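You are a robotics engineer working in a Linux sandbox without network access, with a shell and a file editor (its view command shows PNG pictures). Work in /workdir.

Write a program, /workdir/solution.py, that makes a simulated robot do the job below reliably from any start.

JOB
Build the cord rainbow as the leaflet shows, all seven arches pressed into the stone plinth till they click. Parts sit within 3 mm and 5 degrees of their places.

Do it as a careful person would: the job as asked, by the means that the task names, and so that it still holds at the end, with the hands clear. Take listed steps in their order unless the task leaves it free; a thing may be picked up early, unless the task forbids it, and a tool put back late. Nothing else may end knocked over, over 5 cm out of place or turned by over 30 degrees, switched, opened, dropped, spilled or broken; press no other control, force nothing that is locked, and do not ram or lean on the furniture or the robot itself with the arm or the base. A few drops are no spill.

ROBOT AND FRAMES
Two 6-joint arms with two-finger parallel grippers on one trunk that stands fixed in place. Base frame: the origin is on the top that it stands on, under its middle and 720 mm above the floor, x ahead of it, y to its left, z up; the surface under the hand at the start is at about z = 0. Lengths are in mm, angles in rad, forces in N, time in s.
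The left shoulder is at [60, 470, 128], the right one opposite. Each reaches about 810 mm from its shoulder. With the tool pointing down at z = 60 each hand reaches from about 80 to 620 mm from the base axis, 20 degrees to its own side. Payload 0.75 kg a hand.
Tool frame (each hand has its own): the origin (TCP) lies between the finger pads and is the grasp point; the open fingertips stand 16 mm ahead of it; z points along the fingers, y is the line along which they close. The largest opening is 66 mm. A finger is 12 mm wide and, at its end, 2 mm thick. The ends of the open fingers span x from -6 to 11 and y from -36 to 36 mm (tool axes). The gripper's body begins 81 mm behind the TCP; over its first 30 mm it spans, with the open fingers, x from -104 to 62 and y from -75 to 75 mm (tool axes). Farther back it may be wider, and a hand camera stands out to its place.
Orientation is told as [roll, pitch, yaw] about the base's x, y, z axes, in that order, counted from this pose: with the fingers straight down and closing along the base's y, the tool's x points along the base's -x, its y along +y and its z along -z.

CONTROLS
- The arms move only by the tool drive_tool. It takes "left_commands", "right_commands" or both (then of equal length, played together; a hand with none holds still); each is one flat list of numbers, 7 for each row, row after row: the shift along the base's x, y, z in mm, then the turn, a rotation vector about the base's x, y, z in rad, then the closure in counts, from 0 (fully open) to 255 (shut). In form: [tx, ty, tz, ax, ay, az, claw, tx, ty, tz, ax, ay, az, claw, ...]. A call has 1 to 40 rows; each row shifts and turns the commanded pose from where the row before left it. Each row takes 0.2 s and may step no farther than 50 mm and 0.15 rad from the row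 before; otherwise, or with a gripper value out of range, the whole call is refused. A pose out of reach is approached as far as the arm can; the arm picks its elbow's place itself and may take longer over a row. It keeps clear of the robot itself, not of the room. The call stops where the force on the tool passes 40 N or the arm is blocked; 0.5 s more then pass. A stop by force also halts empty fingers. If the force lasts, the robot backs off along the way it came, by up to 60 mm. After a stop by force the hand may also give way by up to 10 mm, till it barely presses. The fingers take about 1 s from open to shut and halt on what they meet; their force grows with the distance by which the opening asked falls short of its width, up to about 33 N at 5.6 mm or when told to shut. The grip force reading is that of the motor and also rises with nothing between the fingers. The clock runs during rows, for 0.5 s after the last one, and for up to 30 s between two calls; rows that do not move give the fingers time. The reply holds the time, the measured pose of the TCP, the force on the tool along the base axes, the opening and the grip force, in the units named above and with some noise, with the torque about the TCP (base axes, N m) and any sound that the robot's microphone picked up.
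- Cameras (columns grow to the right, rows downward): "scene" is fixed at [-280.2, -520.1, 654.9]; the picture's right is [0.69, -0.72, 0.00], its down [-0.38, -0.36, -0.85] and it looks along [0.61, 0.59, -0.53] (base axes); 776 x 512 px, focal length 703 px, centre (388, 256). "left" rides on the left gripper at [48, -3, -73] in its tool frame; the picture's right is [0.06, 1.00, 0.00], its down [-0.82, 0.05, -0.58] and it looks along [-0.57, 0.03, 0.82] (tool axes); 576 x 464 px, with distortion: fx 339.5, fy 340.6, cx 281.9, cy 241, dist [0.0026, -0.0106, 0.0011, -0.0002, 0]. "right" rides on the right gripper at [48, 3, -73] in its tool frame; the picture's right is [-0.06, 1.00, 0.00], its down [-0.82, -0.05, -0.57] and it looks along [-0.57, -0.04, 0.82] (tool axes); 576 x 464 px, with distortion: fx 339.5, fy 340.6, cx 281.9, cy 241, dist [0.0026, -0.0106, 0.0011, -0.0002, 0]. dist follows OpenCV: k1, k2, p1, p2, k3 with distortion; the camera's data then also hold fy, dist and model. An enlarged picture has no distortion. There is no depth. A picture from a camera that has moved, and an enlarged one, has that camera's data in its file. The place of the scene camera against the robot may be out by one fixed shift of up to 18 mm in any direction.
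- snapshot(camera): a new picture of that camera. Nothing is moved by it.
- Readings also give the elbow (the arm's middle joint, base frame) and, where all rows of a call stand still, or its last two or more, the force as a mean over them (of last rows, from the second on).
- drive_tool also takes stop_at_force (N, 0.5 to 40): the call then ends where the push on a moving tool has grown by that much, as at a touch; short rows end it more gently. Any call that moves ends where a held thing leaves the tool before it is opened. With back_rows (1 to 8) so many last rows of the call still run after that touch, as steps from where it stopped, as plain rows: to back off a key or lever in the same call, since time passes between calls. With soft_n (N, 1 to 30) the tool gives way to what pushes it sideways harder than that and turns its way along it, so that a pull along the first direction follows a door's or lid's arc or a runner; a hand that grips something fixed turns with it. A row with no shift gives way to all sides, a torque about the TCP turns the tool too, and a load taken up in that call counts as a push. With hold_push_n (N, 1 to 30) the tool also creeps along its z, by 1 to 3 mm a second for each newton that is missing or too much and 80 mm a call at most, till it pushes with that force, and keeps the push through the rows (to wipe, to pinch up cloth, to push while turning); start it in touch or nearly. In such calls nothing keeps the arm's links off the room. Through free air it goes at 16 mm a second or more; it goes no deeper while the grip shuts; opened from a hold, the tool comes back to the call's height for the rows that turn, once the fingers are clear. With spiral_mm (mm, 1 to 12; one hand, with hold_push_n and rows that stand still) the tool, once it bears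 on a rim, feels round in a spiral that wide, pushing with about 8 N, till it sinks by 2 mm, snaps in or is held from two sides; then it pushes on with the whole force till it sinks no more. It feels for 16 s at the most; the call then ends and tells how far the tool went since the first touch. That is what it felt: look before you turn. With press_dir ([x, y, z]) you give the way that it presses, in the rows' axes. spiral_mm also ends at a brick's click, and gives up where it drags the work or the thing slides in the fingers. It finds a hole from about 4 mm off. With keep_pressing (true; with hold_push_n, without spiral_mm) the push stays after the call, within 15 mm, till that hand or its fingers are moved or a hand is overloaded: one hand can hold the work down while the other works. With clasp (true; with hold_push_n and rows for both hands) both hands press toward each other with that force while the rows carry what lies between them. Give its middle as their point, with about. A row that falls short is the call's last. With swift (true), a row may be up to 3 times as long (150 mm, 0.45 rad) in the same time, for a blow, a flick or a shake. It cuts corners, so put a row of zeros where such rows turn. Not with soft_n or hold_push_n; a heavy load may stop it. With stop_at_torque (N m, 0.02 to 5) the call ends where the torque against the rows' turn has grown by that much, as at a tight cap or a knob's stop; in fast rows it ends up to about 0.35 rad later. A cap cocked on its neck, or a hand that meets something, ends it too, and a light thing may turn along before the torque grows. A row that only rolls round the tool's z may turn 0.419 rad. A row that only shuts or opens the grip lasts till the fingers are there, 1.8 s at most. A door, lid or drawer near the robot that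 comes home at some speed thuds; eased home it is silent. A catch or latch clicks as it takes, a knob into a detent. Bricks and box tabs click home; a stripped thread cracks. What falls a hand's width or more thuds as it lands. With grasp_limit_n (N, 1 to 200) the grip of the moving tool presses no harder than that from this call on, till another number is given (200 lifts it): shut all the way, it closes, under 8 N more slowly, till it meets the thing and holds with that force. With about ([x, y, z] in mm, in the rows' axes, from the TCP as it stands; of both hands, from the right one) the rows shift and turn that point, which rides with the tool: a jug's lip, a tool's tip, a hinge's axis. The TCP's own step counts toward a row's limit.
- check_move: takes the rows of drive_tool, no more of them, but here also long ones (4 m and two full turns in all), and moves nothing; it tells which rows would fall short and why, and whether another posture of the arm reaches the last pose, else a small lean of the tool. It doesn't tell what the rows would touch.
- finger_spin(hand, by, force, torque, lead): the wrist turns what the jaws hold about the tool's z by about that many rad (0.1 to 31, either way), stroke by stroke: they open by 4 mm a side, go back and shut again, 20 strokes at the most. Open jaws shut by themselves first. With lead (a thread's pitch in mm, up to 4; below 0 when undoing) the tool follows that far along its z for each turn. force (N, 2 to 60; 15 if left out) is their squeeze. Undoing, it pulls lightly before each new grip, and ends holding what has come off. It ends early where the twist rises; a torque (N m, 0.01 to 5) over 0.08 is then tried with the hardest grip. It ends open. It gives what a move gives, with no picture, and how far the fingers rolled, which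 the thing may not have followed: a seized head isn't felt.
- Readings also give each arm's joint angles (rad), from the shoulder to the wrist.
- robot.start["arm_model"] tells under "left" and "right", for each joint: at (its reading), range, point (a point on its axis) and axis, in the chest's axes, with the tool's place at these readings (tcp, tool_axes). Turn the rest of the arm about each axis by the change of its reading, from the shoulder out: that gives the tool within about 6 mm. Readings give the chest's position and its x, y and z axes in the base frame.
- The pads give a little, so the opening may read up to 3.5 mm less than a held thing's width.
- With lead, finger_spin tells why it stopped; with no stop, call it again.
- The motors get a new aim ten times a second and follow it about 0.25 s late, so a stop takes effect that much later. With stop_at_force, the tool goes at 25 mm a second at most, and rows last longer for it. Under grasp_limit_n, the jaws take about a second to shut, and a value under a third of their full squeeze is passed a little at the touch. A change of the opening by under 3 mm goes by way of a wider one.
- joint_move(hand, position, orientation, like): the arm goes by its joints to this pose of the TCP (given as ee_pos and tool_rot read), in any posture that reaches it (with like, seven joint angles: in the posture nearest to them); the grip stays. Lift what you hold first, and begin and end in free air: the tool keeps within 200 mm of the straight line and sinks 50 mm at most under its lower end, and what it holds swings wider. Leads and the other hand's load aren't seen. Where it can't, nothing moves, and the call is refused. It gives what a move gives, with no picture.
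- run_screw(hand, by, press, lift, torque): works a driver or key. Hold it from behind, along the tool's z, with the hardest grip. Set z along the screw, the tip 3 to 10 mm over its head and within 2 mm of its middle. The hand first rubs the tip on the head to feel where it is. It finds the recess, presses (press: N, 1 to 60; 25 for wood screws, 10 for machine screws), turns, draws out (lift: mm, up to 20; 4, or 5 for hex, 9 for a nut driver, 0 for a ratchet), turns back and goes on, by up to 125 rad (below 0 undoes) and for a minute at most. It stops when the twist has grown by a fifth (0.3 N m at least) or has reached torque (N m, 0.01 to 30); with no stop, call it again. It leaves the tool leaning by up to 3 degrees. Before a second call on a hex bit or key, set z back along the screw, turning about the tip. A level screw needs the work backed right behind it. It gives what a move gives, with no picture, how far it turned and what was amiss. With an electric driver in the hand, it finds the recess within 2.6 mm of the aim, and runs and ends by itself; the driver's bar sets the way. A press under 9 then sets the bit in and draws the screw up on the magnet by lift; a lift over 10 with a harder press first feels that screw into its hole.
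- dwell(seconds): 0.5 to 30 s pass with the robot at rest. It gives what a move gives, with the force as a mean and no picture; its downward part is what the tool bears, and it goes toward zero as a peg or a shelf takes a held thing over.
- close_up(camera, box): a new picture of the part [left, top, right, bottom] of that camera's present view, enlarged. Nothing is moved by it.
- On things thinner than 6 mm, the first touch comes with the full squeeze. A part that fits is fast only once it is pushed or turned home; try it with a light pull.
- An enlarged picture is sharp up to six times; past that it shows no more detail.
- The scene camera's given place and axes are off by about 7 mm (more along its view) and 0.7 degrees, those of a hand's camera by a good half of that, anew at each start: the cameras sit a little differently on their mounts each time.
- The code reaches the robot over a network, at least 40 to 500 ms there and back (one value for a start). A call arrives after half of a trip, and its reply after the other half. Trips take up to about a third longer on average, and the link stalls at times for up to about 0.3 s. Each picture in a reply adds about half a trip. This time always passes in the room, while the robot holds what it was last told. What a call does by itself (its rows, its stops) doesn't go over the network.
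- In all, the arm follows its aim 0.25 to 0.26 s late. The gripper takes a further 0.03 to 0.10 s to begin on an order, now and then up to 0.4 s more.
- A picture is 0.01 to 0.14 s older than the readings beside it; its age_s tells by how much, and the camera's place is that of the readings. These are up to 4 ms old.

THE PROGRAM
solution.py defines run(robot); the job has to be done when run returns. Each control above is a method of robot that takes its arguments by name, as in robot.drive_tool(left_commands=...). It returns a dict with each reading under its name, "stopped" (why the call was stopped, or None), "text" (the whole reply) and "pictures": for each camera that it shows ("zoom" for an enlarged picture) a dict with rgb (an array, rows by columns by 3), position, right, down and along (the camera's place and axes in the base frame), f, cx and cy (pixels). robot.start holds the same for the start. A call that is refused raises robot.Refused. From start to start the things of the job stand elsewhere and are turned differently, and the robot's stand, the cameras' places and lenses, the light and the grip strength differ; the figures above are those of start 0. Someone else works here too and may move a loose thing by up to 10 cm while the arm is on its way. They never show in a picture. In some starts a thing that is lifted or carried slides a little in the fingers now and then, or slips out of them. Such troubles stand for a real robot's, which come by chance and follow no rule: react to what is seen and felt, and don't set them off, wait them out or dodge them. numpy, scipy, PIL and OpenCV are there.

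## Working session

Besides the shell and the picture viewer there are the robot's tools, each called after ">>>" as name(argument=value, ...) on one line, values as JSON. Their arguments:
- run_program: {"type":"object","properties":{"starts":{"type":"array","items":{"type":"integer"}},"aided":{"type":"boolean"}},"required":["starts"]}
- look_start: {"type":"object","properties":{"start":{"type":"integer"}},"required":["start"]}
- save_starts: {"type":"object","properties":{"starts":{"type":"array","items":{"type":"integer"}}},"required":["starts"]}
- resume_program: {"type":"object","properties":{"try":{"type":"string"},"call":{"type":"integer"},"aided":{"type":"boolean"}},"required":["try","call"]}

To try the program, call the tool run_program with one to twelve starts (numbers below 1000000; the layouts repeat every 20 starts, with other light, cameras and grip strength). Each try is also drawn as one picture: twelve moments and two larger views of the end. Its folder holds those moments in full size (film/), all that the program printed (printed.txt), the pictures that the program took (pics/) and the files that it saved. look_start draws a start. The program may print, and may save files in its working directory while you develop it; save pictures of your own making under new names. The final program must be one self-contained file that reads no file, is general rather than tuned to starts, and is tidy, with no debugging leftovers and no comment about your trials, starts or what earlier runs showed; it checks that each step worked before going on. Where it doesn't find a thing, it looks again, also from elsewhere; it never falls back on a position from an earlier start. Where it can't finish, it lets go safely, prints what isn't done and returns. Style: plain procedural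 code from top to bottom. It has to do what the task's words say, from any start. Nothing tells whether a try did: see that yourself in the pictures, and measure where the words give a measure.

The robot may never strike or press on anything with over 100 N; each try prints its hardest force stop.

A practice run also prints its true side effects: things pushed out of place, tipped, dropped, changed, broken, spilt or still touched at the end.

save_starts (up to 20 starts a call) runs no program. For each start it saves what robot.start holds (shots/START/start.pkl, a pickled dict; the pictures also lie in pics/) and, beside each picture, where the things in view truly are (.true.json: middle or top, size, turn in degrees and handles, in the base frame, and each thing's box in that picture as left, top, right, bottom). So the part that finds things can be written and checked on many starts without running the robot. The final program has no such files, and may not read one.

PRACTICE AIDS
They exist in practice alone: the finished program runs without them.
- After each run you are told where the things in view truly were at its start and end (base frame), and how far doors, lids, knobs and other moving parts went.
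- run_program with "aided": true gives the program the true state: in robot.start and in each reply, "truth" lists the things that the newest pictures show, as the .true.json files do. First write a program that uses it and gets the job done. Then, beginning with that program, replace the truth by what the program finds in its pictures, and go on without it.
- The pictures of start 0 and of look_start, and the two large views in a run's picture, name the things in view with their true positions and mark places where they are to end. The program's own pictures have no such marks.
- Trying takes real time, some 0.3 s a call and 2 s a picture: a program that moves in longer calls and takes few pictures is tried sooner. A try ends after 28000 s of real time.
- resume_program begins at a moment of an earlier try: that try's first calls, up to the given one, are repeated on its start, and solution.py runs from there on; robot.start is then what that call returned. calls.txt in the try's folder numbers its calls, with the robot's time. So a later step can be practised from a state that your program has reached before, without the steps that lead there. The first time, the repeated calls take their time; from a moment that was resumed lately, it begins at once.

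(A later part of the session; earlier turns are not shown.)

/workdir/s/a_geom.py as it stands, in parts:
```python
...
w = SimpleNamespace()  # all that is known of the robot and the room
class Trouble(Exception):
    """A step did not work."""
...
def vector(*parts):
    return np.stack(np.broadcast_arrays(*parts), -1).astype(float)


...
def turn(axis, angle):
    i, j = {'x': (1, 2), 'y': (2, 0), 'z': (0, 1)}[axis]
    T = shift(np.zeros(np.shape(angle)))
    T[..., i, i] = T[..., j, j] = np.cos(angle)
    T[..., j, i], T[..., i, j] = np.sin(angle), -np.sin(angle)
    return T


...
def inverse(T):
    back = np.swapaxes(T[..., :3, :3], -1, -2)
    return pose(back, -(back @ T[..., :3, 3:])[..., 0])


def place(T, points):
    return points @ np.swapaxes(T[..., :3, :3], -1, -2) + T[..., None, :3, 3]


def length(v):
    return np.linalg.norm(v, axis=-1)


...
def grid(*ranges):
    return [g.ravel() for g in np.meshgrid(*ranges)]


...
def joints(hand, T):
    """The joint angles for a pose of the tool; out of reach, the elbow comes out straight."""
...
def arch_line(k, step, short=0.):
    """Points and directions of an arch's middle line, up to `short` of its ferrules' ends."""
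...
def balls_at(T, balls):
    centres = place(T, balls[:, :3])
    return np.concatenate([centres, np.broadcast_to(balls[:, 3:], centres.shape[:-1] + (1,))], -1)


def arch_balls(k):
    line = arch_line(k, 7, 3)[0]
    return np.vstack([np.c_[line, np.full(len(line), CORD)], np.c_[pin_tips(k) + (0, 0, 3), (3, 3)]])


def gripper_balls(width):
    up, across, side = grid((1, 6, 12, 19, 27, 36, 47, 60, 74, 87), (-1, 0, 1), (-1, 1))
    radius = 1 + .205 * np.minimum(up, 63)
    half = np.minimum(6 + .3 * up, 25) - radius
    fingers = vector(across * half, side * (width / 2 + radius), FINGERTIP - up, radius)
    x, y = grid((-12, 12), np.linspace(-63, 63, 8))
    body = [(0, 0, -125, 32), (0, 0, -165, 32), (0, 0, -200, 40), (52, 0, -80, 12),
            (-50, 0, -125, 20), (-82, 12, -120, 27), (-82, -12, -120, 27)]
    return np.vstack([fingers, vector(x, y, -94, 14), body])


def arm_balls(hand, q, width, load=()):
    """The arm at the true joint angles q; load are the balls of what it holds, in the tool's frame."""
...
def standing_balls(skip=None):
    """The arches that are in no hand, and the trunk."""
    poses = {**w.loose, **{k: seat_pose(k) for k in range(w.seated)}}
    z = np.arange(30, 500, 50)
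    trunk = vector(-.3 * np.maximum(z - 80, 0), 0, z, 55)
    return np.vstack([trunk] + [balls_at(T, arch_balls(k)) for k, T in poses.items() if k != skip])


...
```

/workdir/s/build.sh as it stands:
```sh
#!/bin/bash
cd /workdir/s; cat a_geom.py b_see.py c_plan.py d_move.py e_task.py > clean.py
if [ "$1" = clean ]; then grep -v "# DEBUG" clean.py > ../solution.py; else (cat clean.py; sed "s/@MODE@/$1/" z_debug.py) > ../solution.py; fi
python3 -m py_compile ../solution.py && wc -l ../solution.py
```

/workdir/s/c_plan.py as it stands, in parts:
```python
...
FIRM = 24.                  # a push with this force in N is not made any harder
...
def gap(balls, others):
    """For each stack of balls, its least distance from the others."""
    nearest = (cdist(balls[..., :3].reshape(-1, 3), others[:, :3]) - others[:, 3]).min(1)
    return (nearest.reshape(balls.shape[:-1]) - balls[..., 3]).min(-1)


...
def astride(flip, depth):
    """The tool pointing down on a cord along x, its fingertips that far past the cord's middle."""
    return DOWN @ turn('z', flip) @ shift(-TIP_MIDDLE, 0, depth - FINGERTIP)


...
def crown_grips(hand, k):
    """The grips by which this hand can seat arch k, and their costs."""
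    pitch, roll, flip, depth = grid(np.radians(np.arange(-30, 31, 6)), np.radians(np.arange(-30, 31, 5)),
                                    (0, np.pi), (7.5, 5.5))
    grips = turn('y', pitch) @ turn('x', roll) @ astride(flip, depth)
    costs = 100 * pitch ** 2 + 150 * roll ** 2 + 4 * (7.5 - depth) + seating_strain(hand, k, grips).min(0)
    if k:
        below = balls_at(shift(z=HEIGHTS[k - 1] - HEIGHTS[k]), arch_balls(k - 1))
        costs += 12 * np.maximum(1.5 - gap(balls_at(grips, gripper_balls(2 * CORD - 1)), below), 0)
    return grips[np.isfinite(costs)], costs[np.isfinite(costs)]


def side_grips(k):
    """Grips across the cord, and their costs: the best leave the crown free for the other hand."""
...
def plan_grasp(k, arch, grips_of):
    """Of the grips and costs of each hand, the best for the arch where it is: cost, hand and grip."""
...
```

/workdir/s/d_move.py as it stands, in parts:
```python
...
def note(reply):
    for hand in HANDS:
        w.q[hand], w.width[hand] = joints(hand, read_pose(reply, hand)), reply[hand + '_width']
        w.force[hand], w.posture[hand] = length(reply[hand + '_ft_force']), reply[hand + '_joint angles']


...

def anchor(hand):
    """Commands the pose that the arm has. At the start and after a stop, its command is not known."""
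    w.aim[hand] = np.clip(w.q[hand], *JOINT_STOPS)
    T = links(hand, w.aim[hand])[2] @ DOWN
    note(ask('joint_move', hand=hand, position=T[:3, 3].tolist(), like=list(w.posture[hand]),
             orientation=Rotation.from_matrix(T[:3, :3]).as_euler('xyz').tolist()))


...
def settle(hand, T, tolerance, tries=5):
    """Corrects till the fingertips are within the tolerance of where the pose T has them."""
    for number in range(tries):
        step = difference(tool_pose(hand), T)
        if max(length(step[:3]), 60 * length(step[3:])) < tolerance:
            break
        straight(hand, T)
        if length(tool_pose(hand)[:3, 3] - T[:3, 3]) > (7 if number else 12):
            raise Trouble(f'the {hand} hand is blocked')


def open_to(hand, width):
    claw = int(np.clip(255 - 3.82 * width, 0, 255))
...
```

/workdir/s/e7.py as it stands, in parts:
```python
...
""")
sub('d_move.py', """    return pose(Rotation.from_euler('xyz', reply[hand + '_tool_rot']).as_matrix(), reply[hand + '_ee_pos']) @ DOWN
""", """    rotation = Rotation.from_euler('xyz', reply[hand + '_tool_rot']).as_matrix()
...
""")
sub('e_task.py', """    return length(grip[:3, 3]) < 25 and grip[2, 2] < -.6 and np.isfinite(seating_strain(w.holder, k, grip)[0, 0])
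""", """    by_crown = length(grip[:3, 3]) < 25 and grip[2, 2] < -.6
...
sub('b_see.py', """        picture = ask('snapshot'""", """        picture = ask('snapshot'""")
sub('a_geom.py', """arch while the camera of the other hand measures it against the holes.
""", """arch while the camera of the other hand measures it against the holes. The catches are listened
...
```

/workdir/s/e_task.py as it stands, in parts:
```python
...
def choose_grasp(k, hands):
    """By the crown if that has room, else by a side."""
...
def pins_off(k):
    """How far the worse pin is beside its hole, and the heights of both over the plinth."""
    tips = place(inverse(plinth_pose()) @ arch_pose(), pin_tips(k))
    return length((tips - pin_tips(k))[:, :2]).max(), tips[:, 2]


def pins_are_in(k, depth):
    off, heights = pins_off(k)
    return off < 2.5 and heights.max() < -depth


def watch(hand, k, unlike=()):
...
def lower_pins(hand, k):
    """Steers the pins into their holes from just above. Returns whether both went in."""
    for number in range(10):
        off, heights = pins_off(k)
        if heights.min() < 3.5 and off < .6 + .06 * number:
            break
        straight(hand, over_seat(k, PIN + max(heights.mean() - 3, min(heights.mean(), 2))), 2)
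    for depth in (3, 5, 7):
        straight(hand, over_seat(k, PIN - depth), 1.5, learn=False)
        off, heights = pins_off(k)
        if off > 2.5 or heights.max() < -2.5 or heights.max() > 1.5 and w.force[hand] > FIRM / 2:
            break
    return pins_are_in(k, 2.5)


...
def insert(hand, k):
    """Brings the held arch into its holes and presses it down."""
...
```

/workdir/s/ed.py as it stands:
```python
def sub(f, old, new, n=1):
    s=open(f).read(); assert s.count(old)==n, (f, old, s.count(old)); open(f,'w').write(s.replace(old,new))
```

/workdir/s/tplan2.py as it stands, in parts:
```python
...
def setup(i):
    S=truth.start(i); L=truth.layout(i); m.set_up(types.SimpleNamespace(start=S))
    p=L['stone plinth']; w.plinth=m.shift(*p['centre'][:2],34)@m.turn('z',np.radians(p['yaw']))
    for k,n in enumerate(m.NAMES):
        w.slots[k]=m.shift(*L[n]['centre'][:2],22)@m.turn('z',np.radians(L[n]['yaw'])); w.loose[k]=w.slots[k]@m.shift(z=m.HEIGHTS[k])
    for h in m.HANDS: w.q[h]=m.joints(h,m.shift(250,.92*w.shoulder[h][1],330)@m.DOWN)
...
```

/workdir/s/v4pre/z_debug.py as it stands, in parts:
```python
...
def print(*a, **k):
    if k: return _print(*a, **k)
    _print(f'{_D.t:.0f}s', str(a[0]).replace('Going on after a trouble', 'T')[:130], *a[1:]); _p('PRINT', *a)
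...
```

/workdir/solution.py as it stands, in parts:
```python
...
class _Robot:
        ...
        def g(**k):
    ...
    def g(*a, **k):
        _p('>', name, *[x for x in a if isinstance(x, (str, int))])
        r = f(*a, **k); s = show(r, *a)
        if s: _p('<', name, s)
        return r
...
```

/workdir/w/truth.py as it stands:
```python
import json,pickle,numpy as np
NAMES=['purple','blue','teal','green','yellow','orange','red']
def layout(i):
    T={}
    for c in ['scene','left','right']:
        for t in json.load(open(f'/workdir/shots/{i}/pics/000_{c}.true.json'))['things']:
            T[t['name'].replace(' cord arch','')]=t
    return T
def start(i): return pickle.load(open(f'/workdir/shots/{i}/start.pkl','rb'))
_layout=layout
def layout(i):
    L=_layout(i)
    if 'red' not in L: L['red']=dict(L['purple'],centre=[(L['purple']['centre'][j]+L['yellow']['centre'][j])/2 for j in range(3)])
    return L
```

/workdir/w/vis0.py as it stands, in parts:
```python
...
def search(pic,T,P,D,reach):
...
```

```bash
cd /workdir/runs; show(){ awk -v a=$2 -v b=$3 '{n=substr($2,2)+0} n>=a && n<=b' $1/log.txt | grep -v -E "^ *[0-9.]+ #[0-9]+ [<>] (plan_grasp|check_held|way_out)" | cut -c8-170 | tr -s ' '; }; echo 108; show 024_start108 73 77;  show 024_start108 86 111 | grep -v "go l"; echo 106; show 024_start106 46 56
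```

```text
108
#73 straight r 18.0 err [1.4 0.3 1. ] 0.2deg F [-9.6, -8.7, -0.4] w 22.5
#74 straight r 1.8 err [ 1.2 -0. 0.8] 0.3deg F [9.8, 8.8, -3.7] w 22.5
#75 straight r 1.5 err [ 0.8 -0.2 0.5] 0.5deg F [9.5, 8.6, -2.7] w 22.5
#76 TRUTH CHANGE blue cord arch [ 366. -112. 50. 29. 0.] -> [ 366. -111. 51. 31. 1.]
#76 open r 0 -> 11.7 31.7 shifted [ 0. 0.3 -0.4]
#76 < grasp True
#77 TRUTH CHANGE green cord arch [345. -73. 64. 29. 0.] -> [342. -73. 64. 32. 0.]
#77 TRUTH CHANGE orange cord arch [323. -35. 78. 29. 0.] -> [319. -35. 78. 32. 0.]
#77 TRUTH CHANGE arch rack124.0 [345. -73. 11. -61. 0.] -> [342. -73. 11. -58. 0.]
#77 straight r 20.0 err [-1.1 0.6 -0.8] 0.3deg F [-0.2, 0.0, -9.1] w 11.2
#86 track r ok near arch:4/4/4 sur2 dtips [ 0.2 -0.2 -0.1 0.2 -0.1 -0.1] held [ 2.8 0.3 13. ] [ 1.1 -1.9 6.4]
#87 straight r 2.6 err [-0.5 0. -1.4] 0.2deg pins [-0.8 0.3 45.8 -0.8 0.5 45.5] F [-6.6, -28.0, -7.4] w 11.1
#88 straight r 37.7 err [-0.5 0.9 -0.8] 0.3deg pins [-0.4 1.5 7.3 -0.4 1.3 7. ] F [9.0, 30.3, 3.0] w 11.1
#89 track l ok plinth:150/152/159 0:18/18/18 arch:32/32/32 legs 6/6,4/4 sur3 dtips [0.3 0.1 0.2 0.3 0.4 0.3] held [ 2.5 0.4 12.9] [ 1.3 -1.9 6.6]
#89 > lower_pins right 1
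#90 straight r 3.2 err [ 0.3 -0.3 1.2] 0.1deg pins [ 0.2 -0.4 5.6 0.2 -0.5 5.7] F [8.4, 27.5, 3.0] w 11.1
#91 straight r 3.0 err [-0.5 -0.6 -1.4] 0.3deg pins [-1. -0.5 1.3 -1. -0.6 1.1] F [2.0, 6.0, 4.6] w 11.1
#92 straight r 0.8 err [ 1.6 -0.9 -1.4] 0.3deg pins [ 0.6 -1.4 -0.1 0.6 -1.5 -0.4] F [1.3, 4.7, 4.2] w 11.1
#93 straight r 1.8 err [-0.3 -1.2 -3.4] 0.5deg pins [-1.5 -1.1 -3.5 -1.5 -1.1 -4. ] F [-0.1, -0.6, -8.1] w 11.1
#94 straight r 1.2 err [-0.3 -0.9 0.8] 0.4deg pins [-1. -1. -2.8 -1. -1. -3. ] F [4.1, 8.9, -2.8] w 11.1
#95 straight r 0.9 err [-0.4 0.4 1.7] 0.2deg pins [ 0.2 0.8 -1.3 0.2 0.8 -1.1] F [4.0, 14.0, -0.4] w 11.1
#96 straight r 1.9 err [0.6 1.2 1.1] 0.8deg pins [ 1.7 1.8 -2.1 1.7 1.9 -1.6] F [-3.1, -9.3, 2.6] w 11.1
#96 < lower_pins False
#97 straight r 12.0 err [-0.1 1.1 0.6] 0.3deg pins [ 0.4 1.3 10.7 0.4 1.6 10.6] F [-7.3, -25.5, -5.5] w 11.1
#98 track l ok plinth:155/156/160 0:20/20/20 arch:33/33/33 legs 6/6,4/4 sur10 dtips [-0.7 -0.7 0.1 -0.7 -0.3 -0.2] held [ 2.9 0.3 12.8] [ 0.9 -1.7 7. ]
#100 track l ok plinth:159/160/164 0:25/25/25 arch:34/34/34 legs 6/6,6/6 sur3 dtips [ 0.2 -0.4 -0.2 0.2 -0.3 0.1] held [ 3. 0.3 12.8] [ 0.7 -1.9 7.1]
#101 track r ok near arch:4/4/4 sur0 dtips [-0. -0.1 -0.1 -0. -0.1 -0.1] held [ 3. 0.1 12.8] [ 0.7 -1.9 7.1]
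#102 straight r 2.4 err [0.8 0.9 1.3] 0.5deg pins [ 1.7 0.7 13. 1.7 1.1 13.4] F [7.3, 30.7, 3.3] w 11.1
#103 straight r 5.3 err [-0. 0.6 -0.2] 0.1deg pins [0.4 0.5 7.7 0.4 0.5 7.8] F [-1.3, -6.5, 1.6] w 11.1
#104 track l ok plinth:156/156/163 0:25/25/25 arch:34/34/34 legs 5/5,6/6 sur2 dtips [-0.3 -0.2 0.1 -0.3 -0.1 -0. ] held [ 3.1 0.1 12.8] [ 0.6 -1.8 7.1]
#104 > lower_pins right 1
#105 straight r 3.1 err [-0.3 -0.1 -0.6] 0.2deg pins [-0.4 -0.2 4.2 -0.4 -0.1 4.2] F [7.6, 29.3, 2.1] w 11.1
#106 straight r 2.2 err [-0.4 -0.2 1.3] 0.2deg pins [-0.5 -0.2 3.3 -0.5 -0.2 3.3] F [5.3, 20.5, 0.6] w 11.1
#107 straight r 6.3 err [0.8 1.3 2.6] 0.8deg pins [ 2. 1.9 -0.5 2. 1.5 -0.1] F [-0.4, 1.5, 5.7] w 11.1
#107 < lower_pins False
#108 straight r 10.5 err [-0.9 -0.4 -6. ] 0.5deg pins [-1.8 -0. 4.3 -1.8 0. 3.7] F [-5.9, -20.9, -5.2] w 11.1
#109 track l ok plinth:156/157/160 0:22/22/22 arch:33/33/33 legs 6/6,5/5 sur1 dtips [-0. -0.3 0. -0. -0.2 0. ] held [ 3.1 0.1 12.7] [ 0.4 -1.8 7.2]
#111 track l ok plinth:150/151/160 0:19/19/19 arch:31/31/31 legs 6/6,2/2 sur4 dtips [0.2 0.3 0.4 0.2 0.4 0.4] held [ 2.7 0.4 12.6] [ 0.5 -1.8 7.3]
106
#46 straight l 3.6 err [ 0.5 -0.6 3.3] 0.5deg F [-1.5, -4.8, 28.8] w 22.3
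#47 straight l 3.4 err [0.9 0.1 3.1] 0.5deg F [-1.9, -3.8, 31.5] w 22.3
#48 open l 0 -> 10.7 32.9 shifted [-0.1 0.3 0. ]
#48 < grasp True
#49 straight l 20.0 err [ 0.2 2.3 -3.5] 0.5deg F [-0.1, -1.4, -8.7] w 10.7
#50 TEXT stopped in row 7 (left hand): the held thing left the tool; the commanded pose is now the measured one
#50 STOPPED stopped in row 7 (left hand): the held thing left the tool; the commanded pose is now the measured one {'left': ([332.5, 338.1, 144.2], [3.1, -2.6, 6.3
#50 > anchor left
#51 > anchor right
#52 PRINT Going on after a trouble: the purple arch slipped out.
#52 > pick 0
#52 > search_table 0
#53 TRUTH CHANGE red cord arch [304. 373. 85. 30. 0.] -> [302. 376. 85. 30. 3.]
#53 open l 66 -> 65.4 0.3 shifted [0.2 0.3 0.4]
#54 TRUTH CHANGE red cord arch [302. 376. 85. 30. 3.] -> [304. 373. 85. 30. 0.]
#54 go l [253.5 315.3 289.3] err [ 0.9 -0.7 -1.2] 0.4deg w 65.4
#56 go l [423. 486.8 333.5] err [ 2. 2.1 -2. ] 0.2deg w 65.4
```

```bash
cd /workdir/runs; show(){ awk -v a=$2 -v b=$3 '{n=substr($2,2)+0} n>=a && n<=b' $1/log.txt | grep -v -E "^ *[0-9.]+ #[0-9]+ [<>] (check_held|way_out)" | cut -c8-170 | tr -s ' '; }; show 024_start108 64 73;  show 024_start106 38 46; python3 - <<'E'
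import glob,re,numpy as np
Y={k:[] for k in range(7)}; F=[]
for f in sorted(glob.glob('02[2-4]*/log.txt')):
    L=open(f).read().splitlines(); k=0; held=None; grasping=False
    for l in L:
        if '> pick' in l: k=int(l.split()[-1]); held=None
        if '> grasp' in l: grasping=True; fm=0
        if grasping and ' straight ' in l:
            v=[float(x) for x in re.search(r'F \[(.*?)\]',l).group(1).split(',')]; fm=max(fm,v[2])
        if '< grasp' in l:
            grasping=False
            if fm>12: F.append((f[:12],k,fm))
        m=re.search(r'held \[.*?\] \[(.*?)\]',l)
        if m: held=[float(x) for x in m.group(1).split()]
        if '> let_go' in l and held: Y[k].append(held)
for k in Y: a=np.array(Y[k]); print(k,len(a),'rms',np.sqrt((a**2).mean(0)).round(1),'max',abs(a).max(0))
print(F)
E
```

```text
#64 go l [250.1 431.8 331.5] err [ 0.1 -0.7 1.5] 0.3deg w 38.1
#65 go r [ 374.4 -214.9 288.2] err [1.9 1.5 0.3] 1.0deg w 66.0
#66 track r ok arch:41/41/41 legs 6/6,6/6 sur0 dtips [ 1.2 0.2 -0.1 1.2 -0.2 -0.1]
#66 > plan_grasp 1
#66 < plan_grasp 79.2 right at [-2.3 -3.6 10. ] z [ 47. 34.2 -81.4]
#66 > grasp right
#67 open r 22.0 -> 22.5 0.0 shifted [ 3.4 -0.4 0.2]
#68 go r [ 362.6 -135.9 128.5] err [-0.6 -0.2 -0.1] 0.4deg w 22.5
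#69 track r ok near arch:15/15/15 sur0 dtips [ 0.1 -0.2 0.1 0.1 -0.1 0.1]
#70 straight r 22.7 err [ 0.3 1.4 -0.9] 0.3deg F [-9.2, -8.6, -0.3] w 22.5
#71 straight r 1.6 err [-0. 0.9 -0.4] 0.4deg F [8.9, 9.8, -0.3] w 22.5
#72 track r ok near arch:13/13/13 sur0 dtips [ 0. 0.3 -0. 0. 0.2 0. ]
#73 straight r 18.0 err [1.4 0.3 1. ] 0.2deg F [-9.6, -8.7, -0.4] w 22.5
#38 open l 22.0 -> 22.3 0.0 shifted [-0.6 -1. 0.2]
#39 go l [332.6 328.2 150.1] err [ 0.1 0.4 -0. ] 0.3deg w 22.3
#40 track l ok near arch:21/21/21 sur1 dtips [-0.1 -0.7 -0.1 0.1 -0.9 -0.1]
#41 straight l 52.0 err [ 0.3 -1.1 -0.2] 0.1deg F [2.5, -2.4, 6.6] w 22.3
#42 track l ok near arch:20/20/20 sur1 dtips [-0. 0.1 0.1 -0. 0.1 0. ]
#43 straight l 18.0 err [ 0.5 -0.6 3.2] 0.3deg F [4.0, -4.5, 16.0] w 22.3
#44 straight l 3.3 err [ 0.5 -1.4 3.2] 0.4deg F [3.4, -6.3, 22.5] w 22.3
#45 straight l 3.6 err [ 0.6 -1.2 3.3] 0.5deg F [4.5, -7.7, 26.6] w 22.3
#46 straight l 3.6 err [ 0.5 -0.6 3.3] 0.5deg F [-1.5, -4.8, 28.8] w 22.3
0 24 rms [1.6 0.5 0.6] max [4.1 1.8 1.4]
1 24 rms [1.2 1.  2.3] max [3.2 2.6 7.4]
2 24 rms [0.9 0.4 1.5] max [3.1 1.3 7. ]
3 24 rms [1.4 0.6 2.1] max [5.2 2.4 8.9]
4 24 rms [1.1 1.6 0.8] max [3.9 7.7 3.7]
5 24 rms [1.7 0.5 0.8] max [5.5 1.8 2.4]
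6 24 rms [0.7 0.5 1.2] max [2.5 1.7 4.8]
[('022_start54/', 0, 12.2), ('022_start61/', 0, 13.6), ('022_start63/', 0, 18.8), ('023_start66/', 0, 22.7), ('023_start67/', 0, 30.9), ('023_start68/', 0, 14.5), ('023_start77/', 0, 14.1), ('024_start100', 0, 17.8), ('024_start102', 0, 20.4), ('024_start105', 0, 29.8), ('024_start106', 0, 31.5), ('024_start107', 0, 24.8), ('024_start108', 0, 22.4), ('024_start109', 0, 12.9), ('024_start110', 0, 15.1)]
```

```bash
cd /workdir/runs; python3 - <<'E'
import glob,re,numpy as np
for f in sorted(glob.glob('02[2-4]*/log.txt')):
    L=open(f).read().splitlines(); k=0; held=None; grasping=False
    for l in L:
        if '< plan_grasp' in l: pg=l[l.index('grasp')+6:]
        if '> grasp' in l: grasping=True; fm=0
        if grasping and ' straight ' in l:
            v=[float(x) for x in re.search(r'F \[(.*?)\]',l).group(1).split(',')]; fm=max(fm,v[2]); e=re.search(r'err (\[.*?\])',l).group(1)
        if '< grasp' in l: grasping=False
        m=re.search(r'held (\[.*?\])',l)
        if m: held=m.group(1)
        if '> let_go' in l or 'slipped' in l: print(f[4:12],re.sub(' +',' ',f'{pg} | F {fm} err {e} | held {held}')); break
E
cd ../s; cat > t106.py <<'E'
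from tplan2 import *
for i in (0,2,5,6,7,8):
    setup(i); h,g=m.choose_grasp(0,m.HANDS); T=w.loose[0]@g
    balls=m.arm_balls(h,m.joints(h,T),22); o=m.standing_balls(0)
    d=m.cdist(balls[:,:3],o[:,:3])-o[:,3]-balls[:,3:]; a,j=np.unravel_index(d.argmin(),d.shape)
    red=m.place(m.inverse(T)@w.loose[6],m.arch_line(6,12)[0]); red=red[(red[:,2]<-55)]
    print(i,g[:3,3],g[:3,2],d.min().round(1),a,m.place(m.inverse(T),o[j:j+1,:3]),'red',red[::2].round(0).tolist())
E
python3 t106.py
```

```text
start54/ 17.2 left at [-3. 0.9 10.5] z [ 0. -8.7 -99.6] | F 12.2 err [ 0.4 -0.3 1.1] | held [ 3.7 0.2 11.3]
start55/ 46.8 left at [-1.2 1.5 8.8] z [-20.5 -17.4 -96.3] | F 6.8 err [-0.5 0.5 0.5] | held [2. 0.1 8.5]
start61/ 17.3 left at [ 3. -0.9 10.5] z [ 0. 8.7 -99.6] | F 13.6 err [0.2 1.1 0.3] | held [ 3.4 0.3 11.2]
start62/ 20.3 left at [ 3. -0.9 10.5] z [ 0. 8.7 -99.6] | F 8.0 err [ 0.3 -0.3 1.1] | held [ 3.2 -0.2 16.6]
start63/ 18.9 left at [-3. 0.9 10.5] z [ 0. -8.7 -99.6] | F 18.8 err [0.1 1. 1. ] | held [ 1.8 -0.3 12.2]
start78/ 14.9 left at [ 3. -0.9 10.5] z [ 0. 8.7 -99.6] | F 9.8 err [-0.6 0.3 0.8] | held [ 2.8 -0.1 10.4]
start64/ 15.6 left at [ 3. -0.9 10.5] z [ 0. 8.7 -99.6] | F 9.8 err [ 0.7 -0.5 0.3] | held [ 3.2 0.1 10.8]
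start66/ 18.8 left at [ 3. -0.9 10.5] z [ 0. 8.7 -99.6] | F 22.7 err [ 0.3 -0.5 1.6] | held [ 3.5 -0.2 11.9]
start67/ 15.7 left at [ 3. -0.9 10.5] z [ 0. 8.7 -99.6] | F 30.9 err [ 1.3 -1.2 2.3] | held [ 4.6 0. 11.7]
start68/ 14.2 left at [ 3. -0.9 10.5] z [ 0. 8.7 -99.6] | F 14.5 err [0.5 0. 1.2] | held [ 2.5 0. 12.1]
start70/ 14.2 left at [-3. 0.9 10.5] z [ 0. -8.7 -99.6] | F 8.5 err [ 0.9 -0.4 0.4] | held [ 3.9 0.2 10.5]
start77/ 21.5 left at [-5.1 0.9 9.6] z [ 20.7 -8.7 -97.4] | F 14.1 err [-0.2 -0.7 1. ] | held [ 3.3 0.4 12.4]
start100 19.7 left at [-4.1 -0.9 10.1] z [ 10.4 8.7 -99.1] | F 17.8 err [ 0.5 -0.1 1.6] | held [ 3.4 0. 11.2]
start101 22.1 left at [ 4.1 -0.9 10.1] z [-10.4 8.7 -99.1] | F 10.8 err [0.1 1. 0.9] | held [ 3.8 0.1 11.3]
start102 16.2 left at [ 3. -0.9 10.5] z [ 0. 8.7 -99.6] | F 20.4 err [ 1. -0.7 1.6] | held [ 4.8 0.1 12.1]
start103 13.2 left at [-3. 0.9 10.5] z [ 0. -8.7 -99.6] | F 6.0 err [-0.3 -0.2 0.2] | held [ 2.1 -0. 10.9]
start104 18.7 left at [ 3. -0.9 10.5] z [ 0. 8.7 -99.6] | F 8.9 err [ 0.2 -0.5 1. ] | held [ 2.7 0.1 11.3]
start105 11.4 left at [ 3. -0.7 8.5] z [ 0. 8.7 -99.6] | F 29.8 err [ 0.5 -0.9 2.3] | held [ 3.8 -0. 11.4]
start106 15.4 left at [ 3. -0.7 8.5] z [ 0. 8.7 -99.6] | F 31.5 err [0.9 0.1 3.1] | held None
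start107 17.9 left at [ 1.9 -0.9 10.7] z [ 10.4 8.7 -99.1] | F 24.8 err [ 1.1 -0.5 1.8] | held [ 3.2 -0.2 11.2]
start108 19.0 left at [ 3. -0.9 10.5] z [ 0. 8.7 -99.6] | F 22.4 err [0.7 0.1 1.8] | held [ 3.6 -0.1 11.7]
start109 25.0 left at [ 3. -0.9 10.5] z [ 0. 8.7 -99.6] | F 12.9 err [0.7 0.6 0.5] | held [ 4. -0.2 11.3]
start110 16.7 left at [-3. 0.9 10.5] z [ 0. -8.7 -99.6] | F 15.1 err [ 0.3 -0.1 1.5] | held [ 3.2 0.4 11.6]
start111 21.8 left at [ 3. -0.9 10.5] z [ 0. 8.7 -99.6] | F 8.2 err [ 1.1 -0.3 0.3] | held [ 4.1 0. 10.9]
0 [ 3.   -0.92 10.46] [ 0.    0.09 -1.  ] 5.6 73 [[ 10.12  50.79 -69.14]] red [[50.0, 50.0, -58.0], [27.0, 51.0, -67.0], [3.0, 51.0, -69.0], [-21.0, 51.0, -67.0], [-44.0, 50.0, -58.0]]
2 [ 3.   -0.92 10.46] [ 0.    0.09 -1.  ] 5.2 32 [[  2.98 -40.86 -21.18]] red [[50.0, 51.0, -58.0], [28.0, 52.0, -66.0], [4.0, 52.0, -69.0], [-20.0, 52.0, -66.0], [-43.0, 51.0, -58.0]]
5 [ 3.   -0.92 10.46] [ 0.    0.09 -1.  ] 5.7 32 [[  2.85 -41.57 -21.24]] red [[50.0, 50.0, -58.0], [27.0, 51.0, -67.0], [3.0, 51.0, -69.0], [-21.0, 51.0, -67.0], [-43.0, 50.0, -58.0]]
6 [ 3.   -0.92 10.46] [ 0.    0.09 -1.  ] 5.5 32 [[  2.95 -41.3  -21.22]] red [[48.0, 50.0, -58.0], [26.0, 51.0, -67.0], [2.0, 51.0, -69.0], [-22.0, 51.0, -67.0], [-45.0, 50.0, -58.0]]
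7 [ 3.   -0.92 10.46] [ 0.    0.09 -1.  ] 5.7 73 [[ 10.28  51.14 -69.11]] red [[50.0, 50.0, -58.0], [27.0, 51.0, -67.0], [3.0, 51.0, -69.0], [-21.0, 51.0, -67.0], [-43.0, 50.0, -58.0]]
8 [ 3.   -0.92 10.46] [ 0.    0.09 -1.  ] 5.7 32 [[  3.9  -41.31 -21.22]] red [[50.0, 50.0, -58.0], [27.0, 51.0, -67.0], [3.0, 51.0, -69.0], [-21.0, 51.0, -67.0], [-44.0, 50.0, -58.0]]
```

```bash
cd /workdir/s; cat > e8.py <<'E'
from ed import sub
sub('a_geom.py', """    x, y = grid((-12, 12), np.linspace(-63, 63, 8))
""", """    x, out, side = grid((-7, 7), (32, 42), (-1, 1))
    knuckles = vector(x, side * (width / 2 + out), -84, 10)
    x, y = grid((-12, 12), np.linspace(-63, 63, 8))
""")
sub('a_geom.py', "np.vstack([fingers, vector(", "np.vstack([fingers, knuckles, vector(")
sub('d_move.py', "length(reply[hand + '_ft_force']), reply", "reply[hand + '_ft_force'], reply")
sub('d_move.py', """            raise Trouble(f'the {hand} hand is blocked')
""", """            raise Trouble(f'the {hand} hand is blocked')
        if bears(hand):
            break
""")
sub('d_move.py', """def anchor(hand):""", """def bears(hand):
    \"\"\"Whether the hand rests on something; the joints' friction alone reads less.\"\"\"
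    return w.force[hand][2] > 14


def anchor(hand):""")
sub('e_task.py', "heights.max() > 1.5 and w.force[hand] > FIRM / 2", "heights.max() > 1.5 and bears(hand)")
sub('e_task.py', "w.force[hand] > FIRM", "length(w.force[hand]) > FIRM")
sub('e_task.py', """        off, heights = pins_off(k)
        if heights.min() < 3.5 and off < .6 + .06 * number:
            break
""", """        off, heights = pins_off(k)
        if heights.min() < 3.5 and off < .6 + .06 * number or pins_are_in(k, 2.5):
            break
""")
E
python3 e8.py; python3 t106.py | cut -c1-100; python3 - <<'E'
import sys; sys.path.insert(0,'/workdir/s')
from tplan2 import *
setup(6)
for wd in (22,20):
  for depth in (7.5,6.5,5.5,4.5):
    out=[]
    for roll in (5,7.5,10,12.5,15):
        T=w.loose[0]@m.turn('x',np.radians(roll))@m.astride(0,depth)
        b=m.balls_at(T,m.gripper_balls(wd))
        out.append(f"{roll}: red {m.gap(b,m.balls_at(w.loose[6],m.arch_balls(6))):.1f} teal {m.gap(b,m.balls_at(w.loose[2],m.arch_balls(2))):.1f}")
    print(wd,depth,' | '.join(out))
E
```

```text
0 [ 3.   -1.82 10.34] [ 0.    0.17 -0.98] 2.1 32 [[  3.27 -39.06 -24.82]] red [[39.0, 56.0, -58.0], 
2 [ 3.   -1.82 10.34] [ 0.    0.17 -0.98] 1.1 32 [[  2.98 -37.94 -24.62]] red [[39.0, 58.0, -58.0], 
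5 [-3.   -1.82 10.34] [ 0.    0.17 -0.98] 1.8 33 [[  3.15  38.65 -24.75]] red [[-33.0, -57.0, -58.0]
6 [ 3.   -1.82 10.34] [ 0.    0.17 -0.98] 1.5 32 [[  2.95 -38.38 -24.7 ]] red [[37.0, 57.0, -58.0], 
7 [ 3.   -1.82 10.34] [ 0.    0.17 -0.98] 1.7 52 [[ 11.05 -38.56 -24.17]] red [[39.0, 57.0, -58.0], 
8 [ 3.   -1.82 10.34] [ 0.    0.17 -0.98] 1.6 52 [[ 11.19 -38.49 -24.15]] red [[39.0, 57.0, -58.0], 
22 7.5 5: red -2.9 teal 4.7 | 7.5: red -0.6 teal 2.8 | 10: red 2.5 teal 0.9 | 12.5: red 6.0 teal -1.0 | 15: red 9.8 teal -2.8
22 6.5 5: red -1.9 teal 5.1 | 7.5: red 0.4 teal 3.1 | 10: red 3.5 teal 1.2 | 12.5: red 6.9 teal -0.8 | 15: red 10.7 teal -2.7
22 5.5 5: red -0.9 teal 5.5 | 7.5: red 1.4 teal 3.5 | 10: red 4.4 teal 1.5 | 12.5: red 7.9 teal -0.5 | 15: red 11.6 teal -2.5
22 4.5 5: red 0.1 teal 6.0 | 7.5: red 2.4 teal 3.9 | 10: red 5.4 teal 1.9 | 12.5: red 8.8 teal -0.2 | 15: red 12.5 teal -2.2
20 7.5 5: red -3.0 teal 5.6 | 7.5: red -0.4 teal 3.7 | 10: red 2.8 teal 1.9 | 12.5: red 6.4 teal -0.0 | 15: red 10.2 teal -1.9
20 6.5 5: red -2.0 teal 6.0 | 7.5: red 0.6 teal 4.1 | 10: red 3.8 teal 2.1 | 12.5: red 7.3 teal 0.2 | 15: red 11.1 teal -1.7
20 5.5 5: red -1.0 teal 6.4 | 7.5: red 1.5 teal 4.4 | 10: red 4.7 teal 2.4 | 12.5: red 8.2 teal 0.5 | 15: red 12.0 teal -1.5
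20 4.5 5: red 0.0 teal 6.9 | 7.5: red 2.5 teal 4.8 | 10: red 5.7 teal 2.8 | 12.5: red 9.2 teal 0.8 | 15: red 12.9 teal -1.3
```

```bash
cd /workdir/s; cat > tk0.py <<'E'
from tplan2 import *
for i in range(20):
    setup(i); out=[]
    for k in range(7):
        w.k=w.seated=k
        c,h,g=m.plan_grasp(k,w.loose[k],{h:m.crown_grips(h,k) for h in m.HANDS})
        room=m.gap(m.arm_balls(h,m.joints(h,w.loose[k]@g),22),m.standing_balls(k))
        s=f'{h[0]}{c:.0f}'
        if k==0 or c>50: s+=f'(roll {np.degrees(np.arcsin(g[1,2])):.0f} pitch {np.degrees(np.arcsin(g[0,2])):.0f} z {np.linalg.norm(g[:3,3]):.1f} room {room:.1f} side {m.plan_grasp(k,w.loose[k],dict.fromkeys(m.HANDS,m.side_grips(k)))[0]:.0f})'
        out.append(s); w.loose.pop(k)
    print(i,*out)
E
python3 tk0.py
```

```text
0 l71(roll 10 pitch 0 z 10.9 room 2.1 side 112) r2 l4 r2 l5 r3 l9
1 l81(roll 10 pitch 0 z 10.9 room 2.0 side 144) r3 l4 r5 l3 r12 l5
2 l136(roll 10 pitch 0 z 10.9 room 1.1 side 163) r4 l3 r6 l2 r10 l4
3 l103(roll 10 pitch 0 z 10.9 room 1.6 side 116) r2 l1 r3 l0 r5 l2
4 l96(roll 10 pitch 0 z 10.9 room 1.8 side 149) r22 l3 r29 l3 l35 l4
5 l94(roll 10 pitch 0 z 10.9 room 1.8 side 126) r3 l2 r3 l3 r4 l5
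6 l111(roll 10 pitch 0 z 10.9 room 1.5 side 151) r21 l3 r29 l3 r41 l3
7 l98(roll 10 pitch 0 z 10.9 room 1.7 side 141) r8 l2 r22 l2 r30 l2
8 l102(roll 10 pitch 0 z 10.9 room 1.6 side 117) r74(roll 25 pitch 22 z 10.9 room 25.0 side 36) l3 r89(roll 25 pitch 27 z 10.9 room 24.7 side 35) l3 l23 l3
9 l108(roll 10 pitch 0 z 10.9 room 1.6 side 130) r23 l3 r32 l3 l24 l3
10 l85(roll 10 pitch 0 z 10.9 room 1.9 side 110) l36 l2 l13 l2 l4 l2
11 l99(roll 10 pitch 0 z 10.9 room 1.7 side 113) l84(roll -5 pitch 24 z 9.0 room 3.6 side 35) l1 l28 l2 l4 l1
12 l101(roll 10 pitch 0 z 10.9 room 1.6 side 114) l45 l1 l11 l1 l3 l1
13 l115(roll 10 pitch 0 z 10.9 room 1.4 side 116) r23 l3 r30 l2 l5 l2
14 l74(roll 10 pitch 0 z 10.9 room 2.1 side 160) r1 l5 r1 l9 r2 l14
15 l92(roll 10 pitch 12 z 10.9 room 1.9 side 110) r20 l26 r30 l38 r31 l47
16 l144(roll 10 pitch 0 z 10.9 room 1.0 side 116) l130(roll -5 pitch 30 z 9.0 room 2.7 side 36) l1 l22 l1 l3 l1
17 l123(roll 10 pitch 0 z 10.9 room 1.5 side 506) r3 l14 r3 l22 r3 l29
18 l143(roll 10 pitch 0 z 10.9 room 1.0 side 132) r1 l5 r2 l12 r6 l14
19 l112(roll 10 pitch 0 z 10.9 room 1.5 side 148) r23 l3 r31 l2 r44 l2
```

```bash
cd /workdir/s; python3 - <<'E'
from ed import sub
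sub('c_plan.py', """    pitch, roll, flip, depth = grid(np.radians(np.arange(-30, 31, 6)), np.radians(np.arange(-30, 31, 5)),
""", """    pitch, roll, flip, depth = grid(np.radians(6 * np.arange(-5, 6)), np.radians(4.5 * np.arange(-7, 8)),
""")
E
python3 tk0.py | cut -c1-200; ./build.sh
```

```text
0 l41(roll 9 pitch 0 z 10.9 room 2.9 side 112) r2 l4 r2 l5 r3 l8
1 l42(roll 9 pitch 0 z 10.9 room 2.8 side 144) r3 l4 r4 l3 r14 l4
2 l82(roll 9 pitch 0 z 10.9 room 1.9 side 163) r4 l3 r6 l2 r10 l3
3 l50(roll 9 pitch 0 z 10.9 room 2.4 side 116) r2 l1 r3 l0 r4 l2
4 l45(roll 9 pitch 0 z 10.9 room 2.5 side 149) r20 l3 r27 l3 l33 l4
5 l44(roll 9 pitch 0 z 10.9 room 2.6 side 126) r3 l2 r3 l3 r4 l4
6 l58(roll 9 pitch 0 z 10.9 room 2.3 side 151) r18 l3 r26 l3 r34 l3
7 l45(roll 9 pitch 0 z 10.9 room 2.5 side 141) r8 l2 r19 l2 r27 l2
8 l49(roll 9 pitch 0 z 10.9 room 2.4 side 117) r73(roll 22 pitch 22 z 10.9 room 23.8 side 36) l3 r88(roll 22 pitch 28 z 10.9 room 23.4 side 35) l3 l19 l3
9 l55(roll 9 pitch 0 z 10.9 room 2.4 side 130) r24 l3 r32 l3 l22 l3
10 l42(roll 9 pitch 0 z 10.9 room 2.7 side 110) l33 l2 l13 l2 l4 l2
11 l46(roll 9 pitch 0 z 10.9 room 2.5 side 113) l85(roll -4 pitch 30 z 9.0 room 3.6 side 35) l1 l25 l2 l4 l1
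12 l48(roll 9 pitch 0 z 10.9 room 2.4 side 114) l45 l1 l9 l1 l3 l1
13 l62(roll 9 pitch 0 z 10.9 room 2.2 side 116) r21 l3 r30 l2 l5 l2
14 l40(roll 9 pitch 0 z 10.9 room 2.9 side 160) r1 l5 r1 l9 r2 l14
15 l60(roll 9 pitch 12 z 10.9 room 2.4 side 110) r20 l27 r30 l41 r31 l44
16 l90(roll 9 pitch 0 z 10.9 room 1.8 side 116) l136(roll -9 pitch 0 z 10.9 room 1.9 side 36) l1 l21 l1 l3 l1
17 l74(roll 9 pitch 0 z 10.9 room 2.3 side 506) r3 l14 r3 l20 r3 l30
18 l88(roll 9 pitch 0 z 10.9 room 1.8 side 132) r1 l5 r2 l11 r6 l15
19 l59(roll 9 pitch 0 z 10.9 room 2.3 side 148) r21 l3 r28 l2 r38 l2
1790 ../solution.py
```

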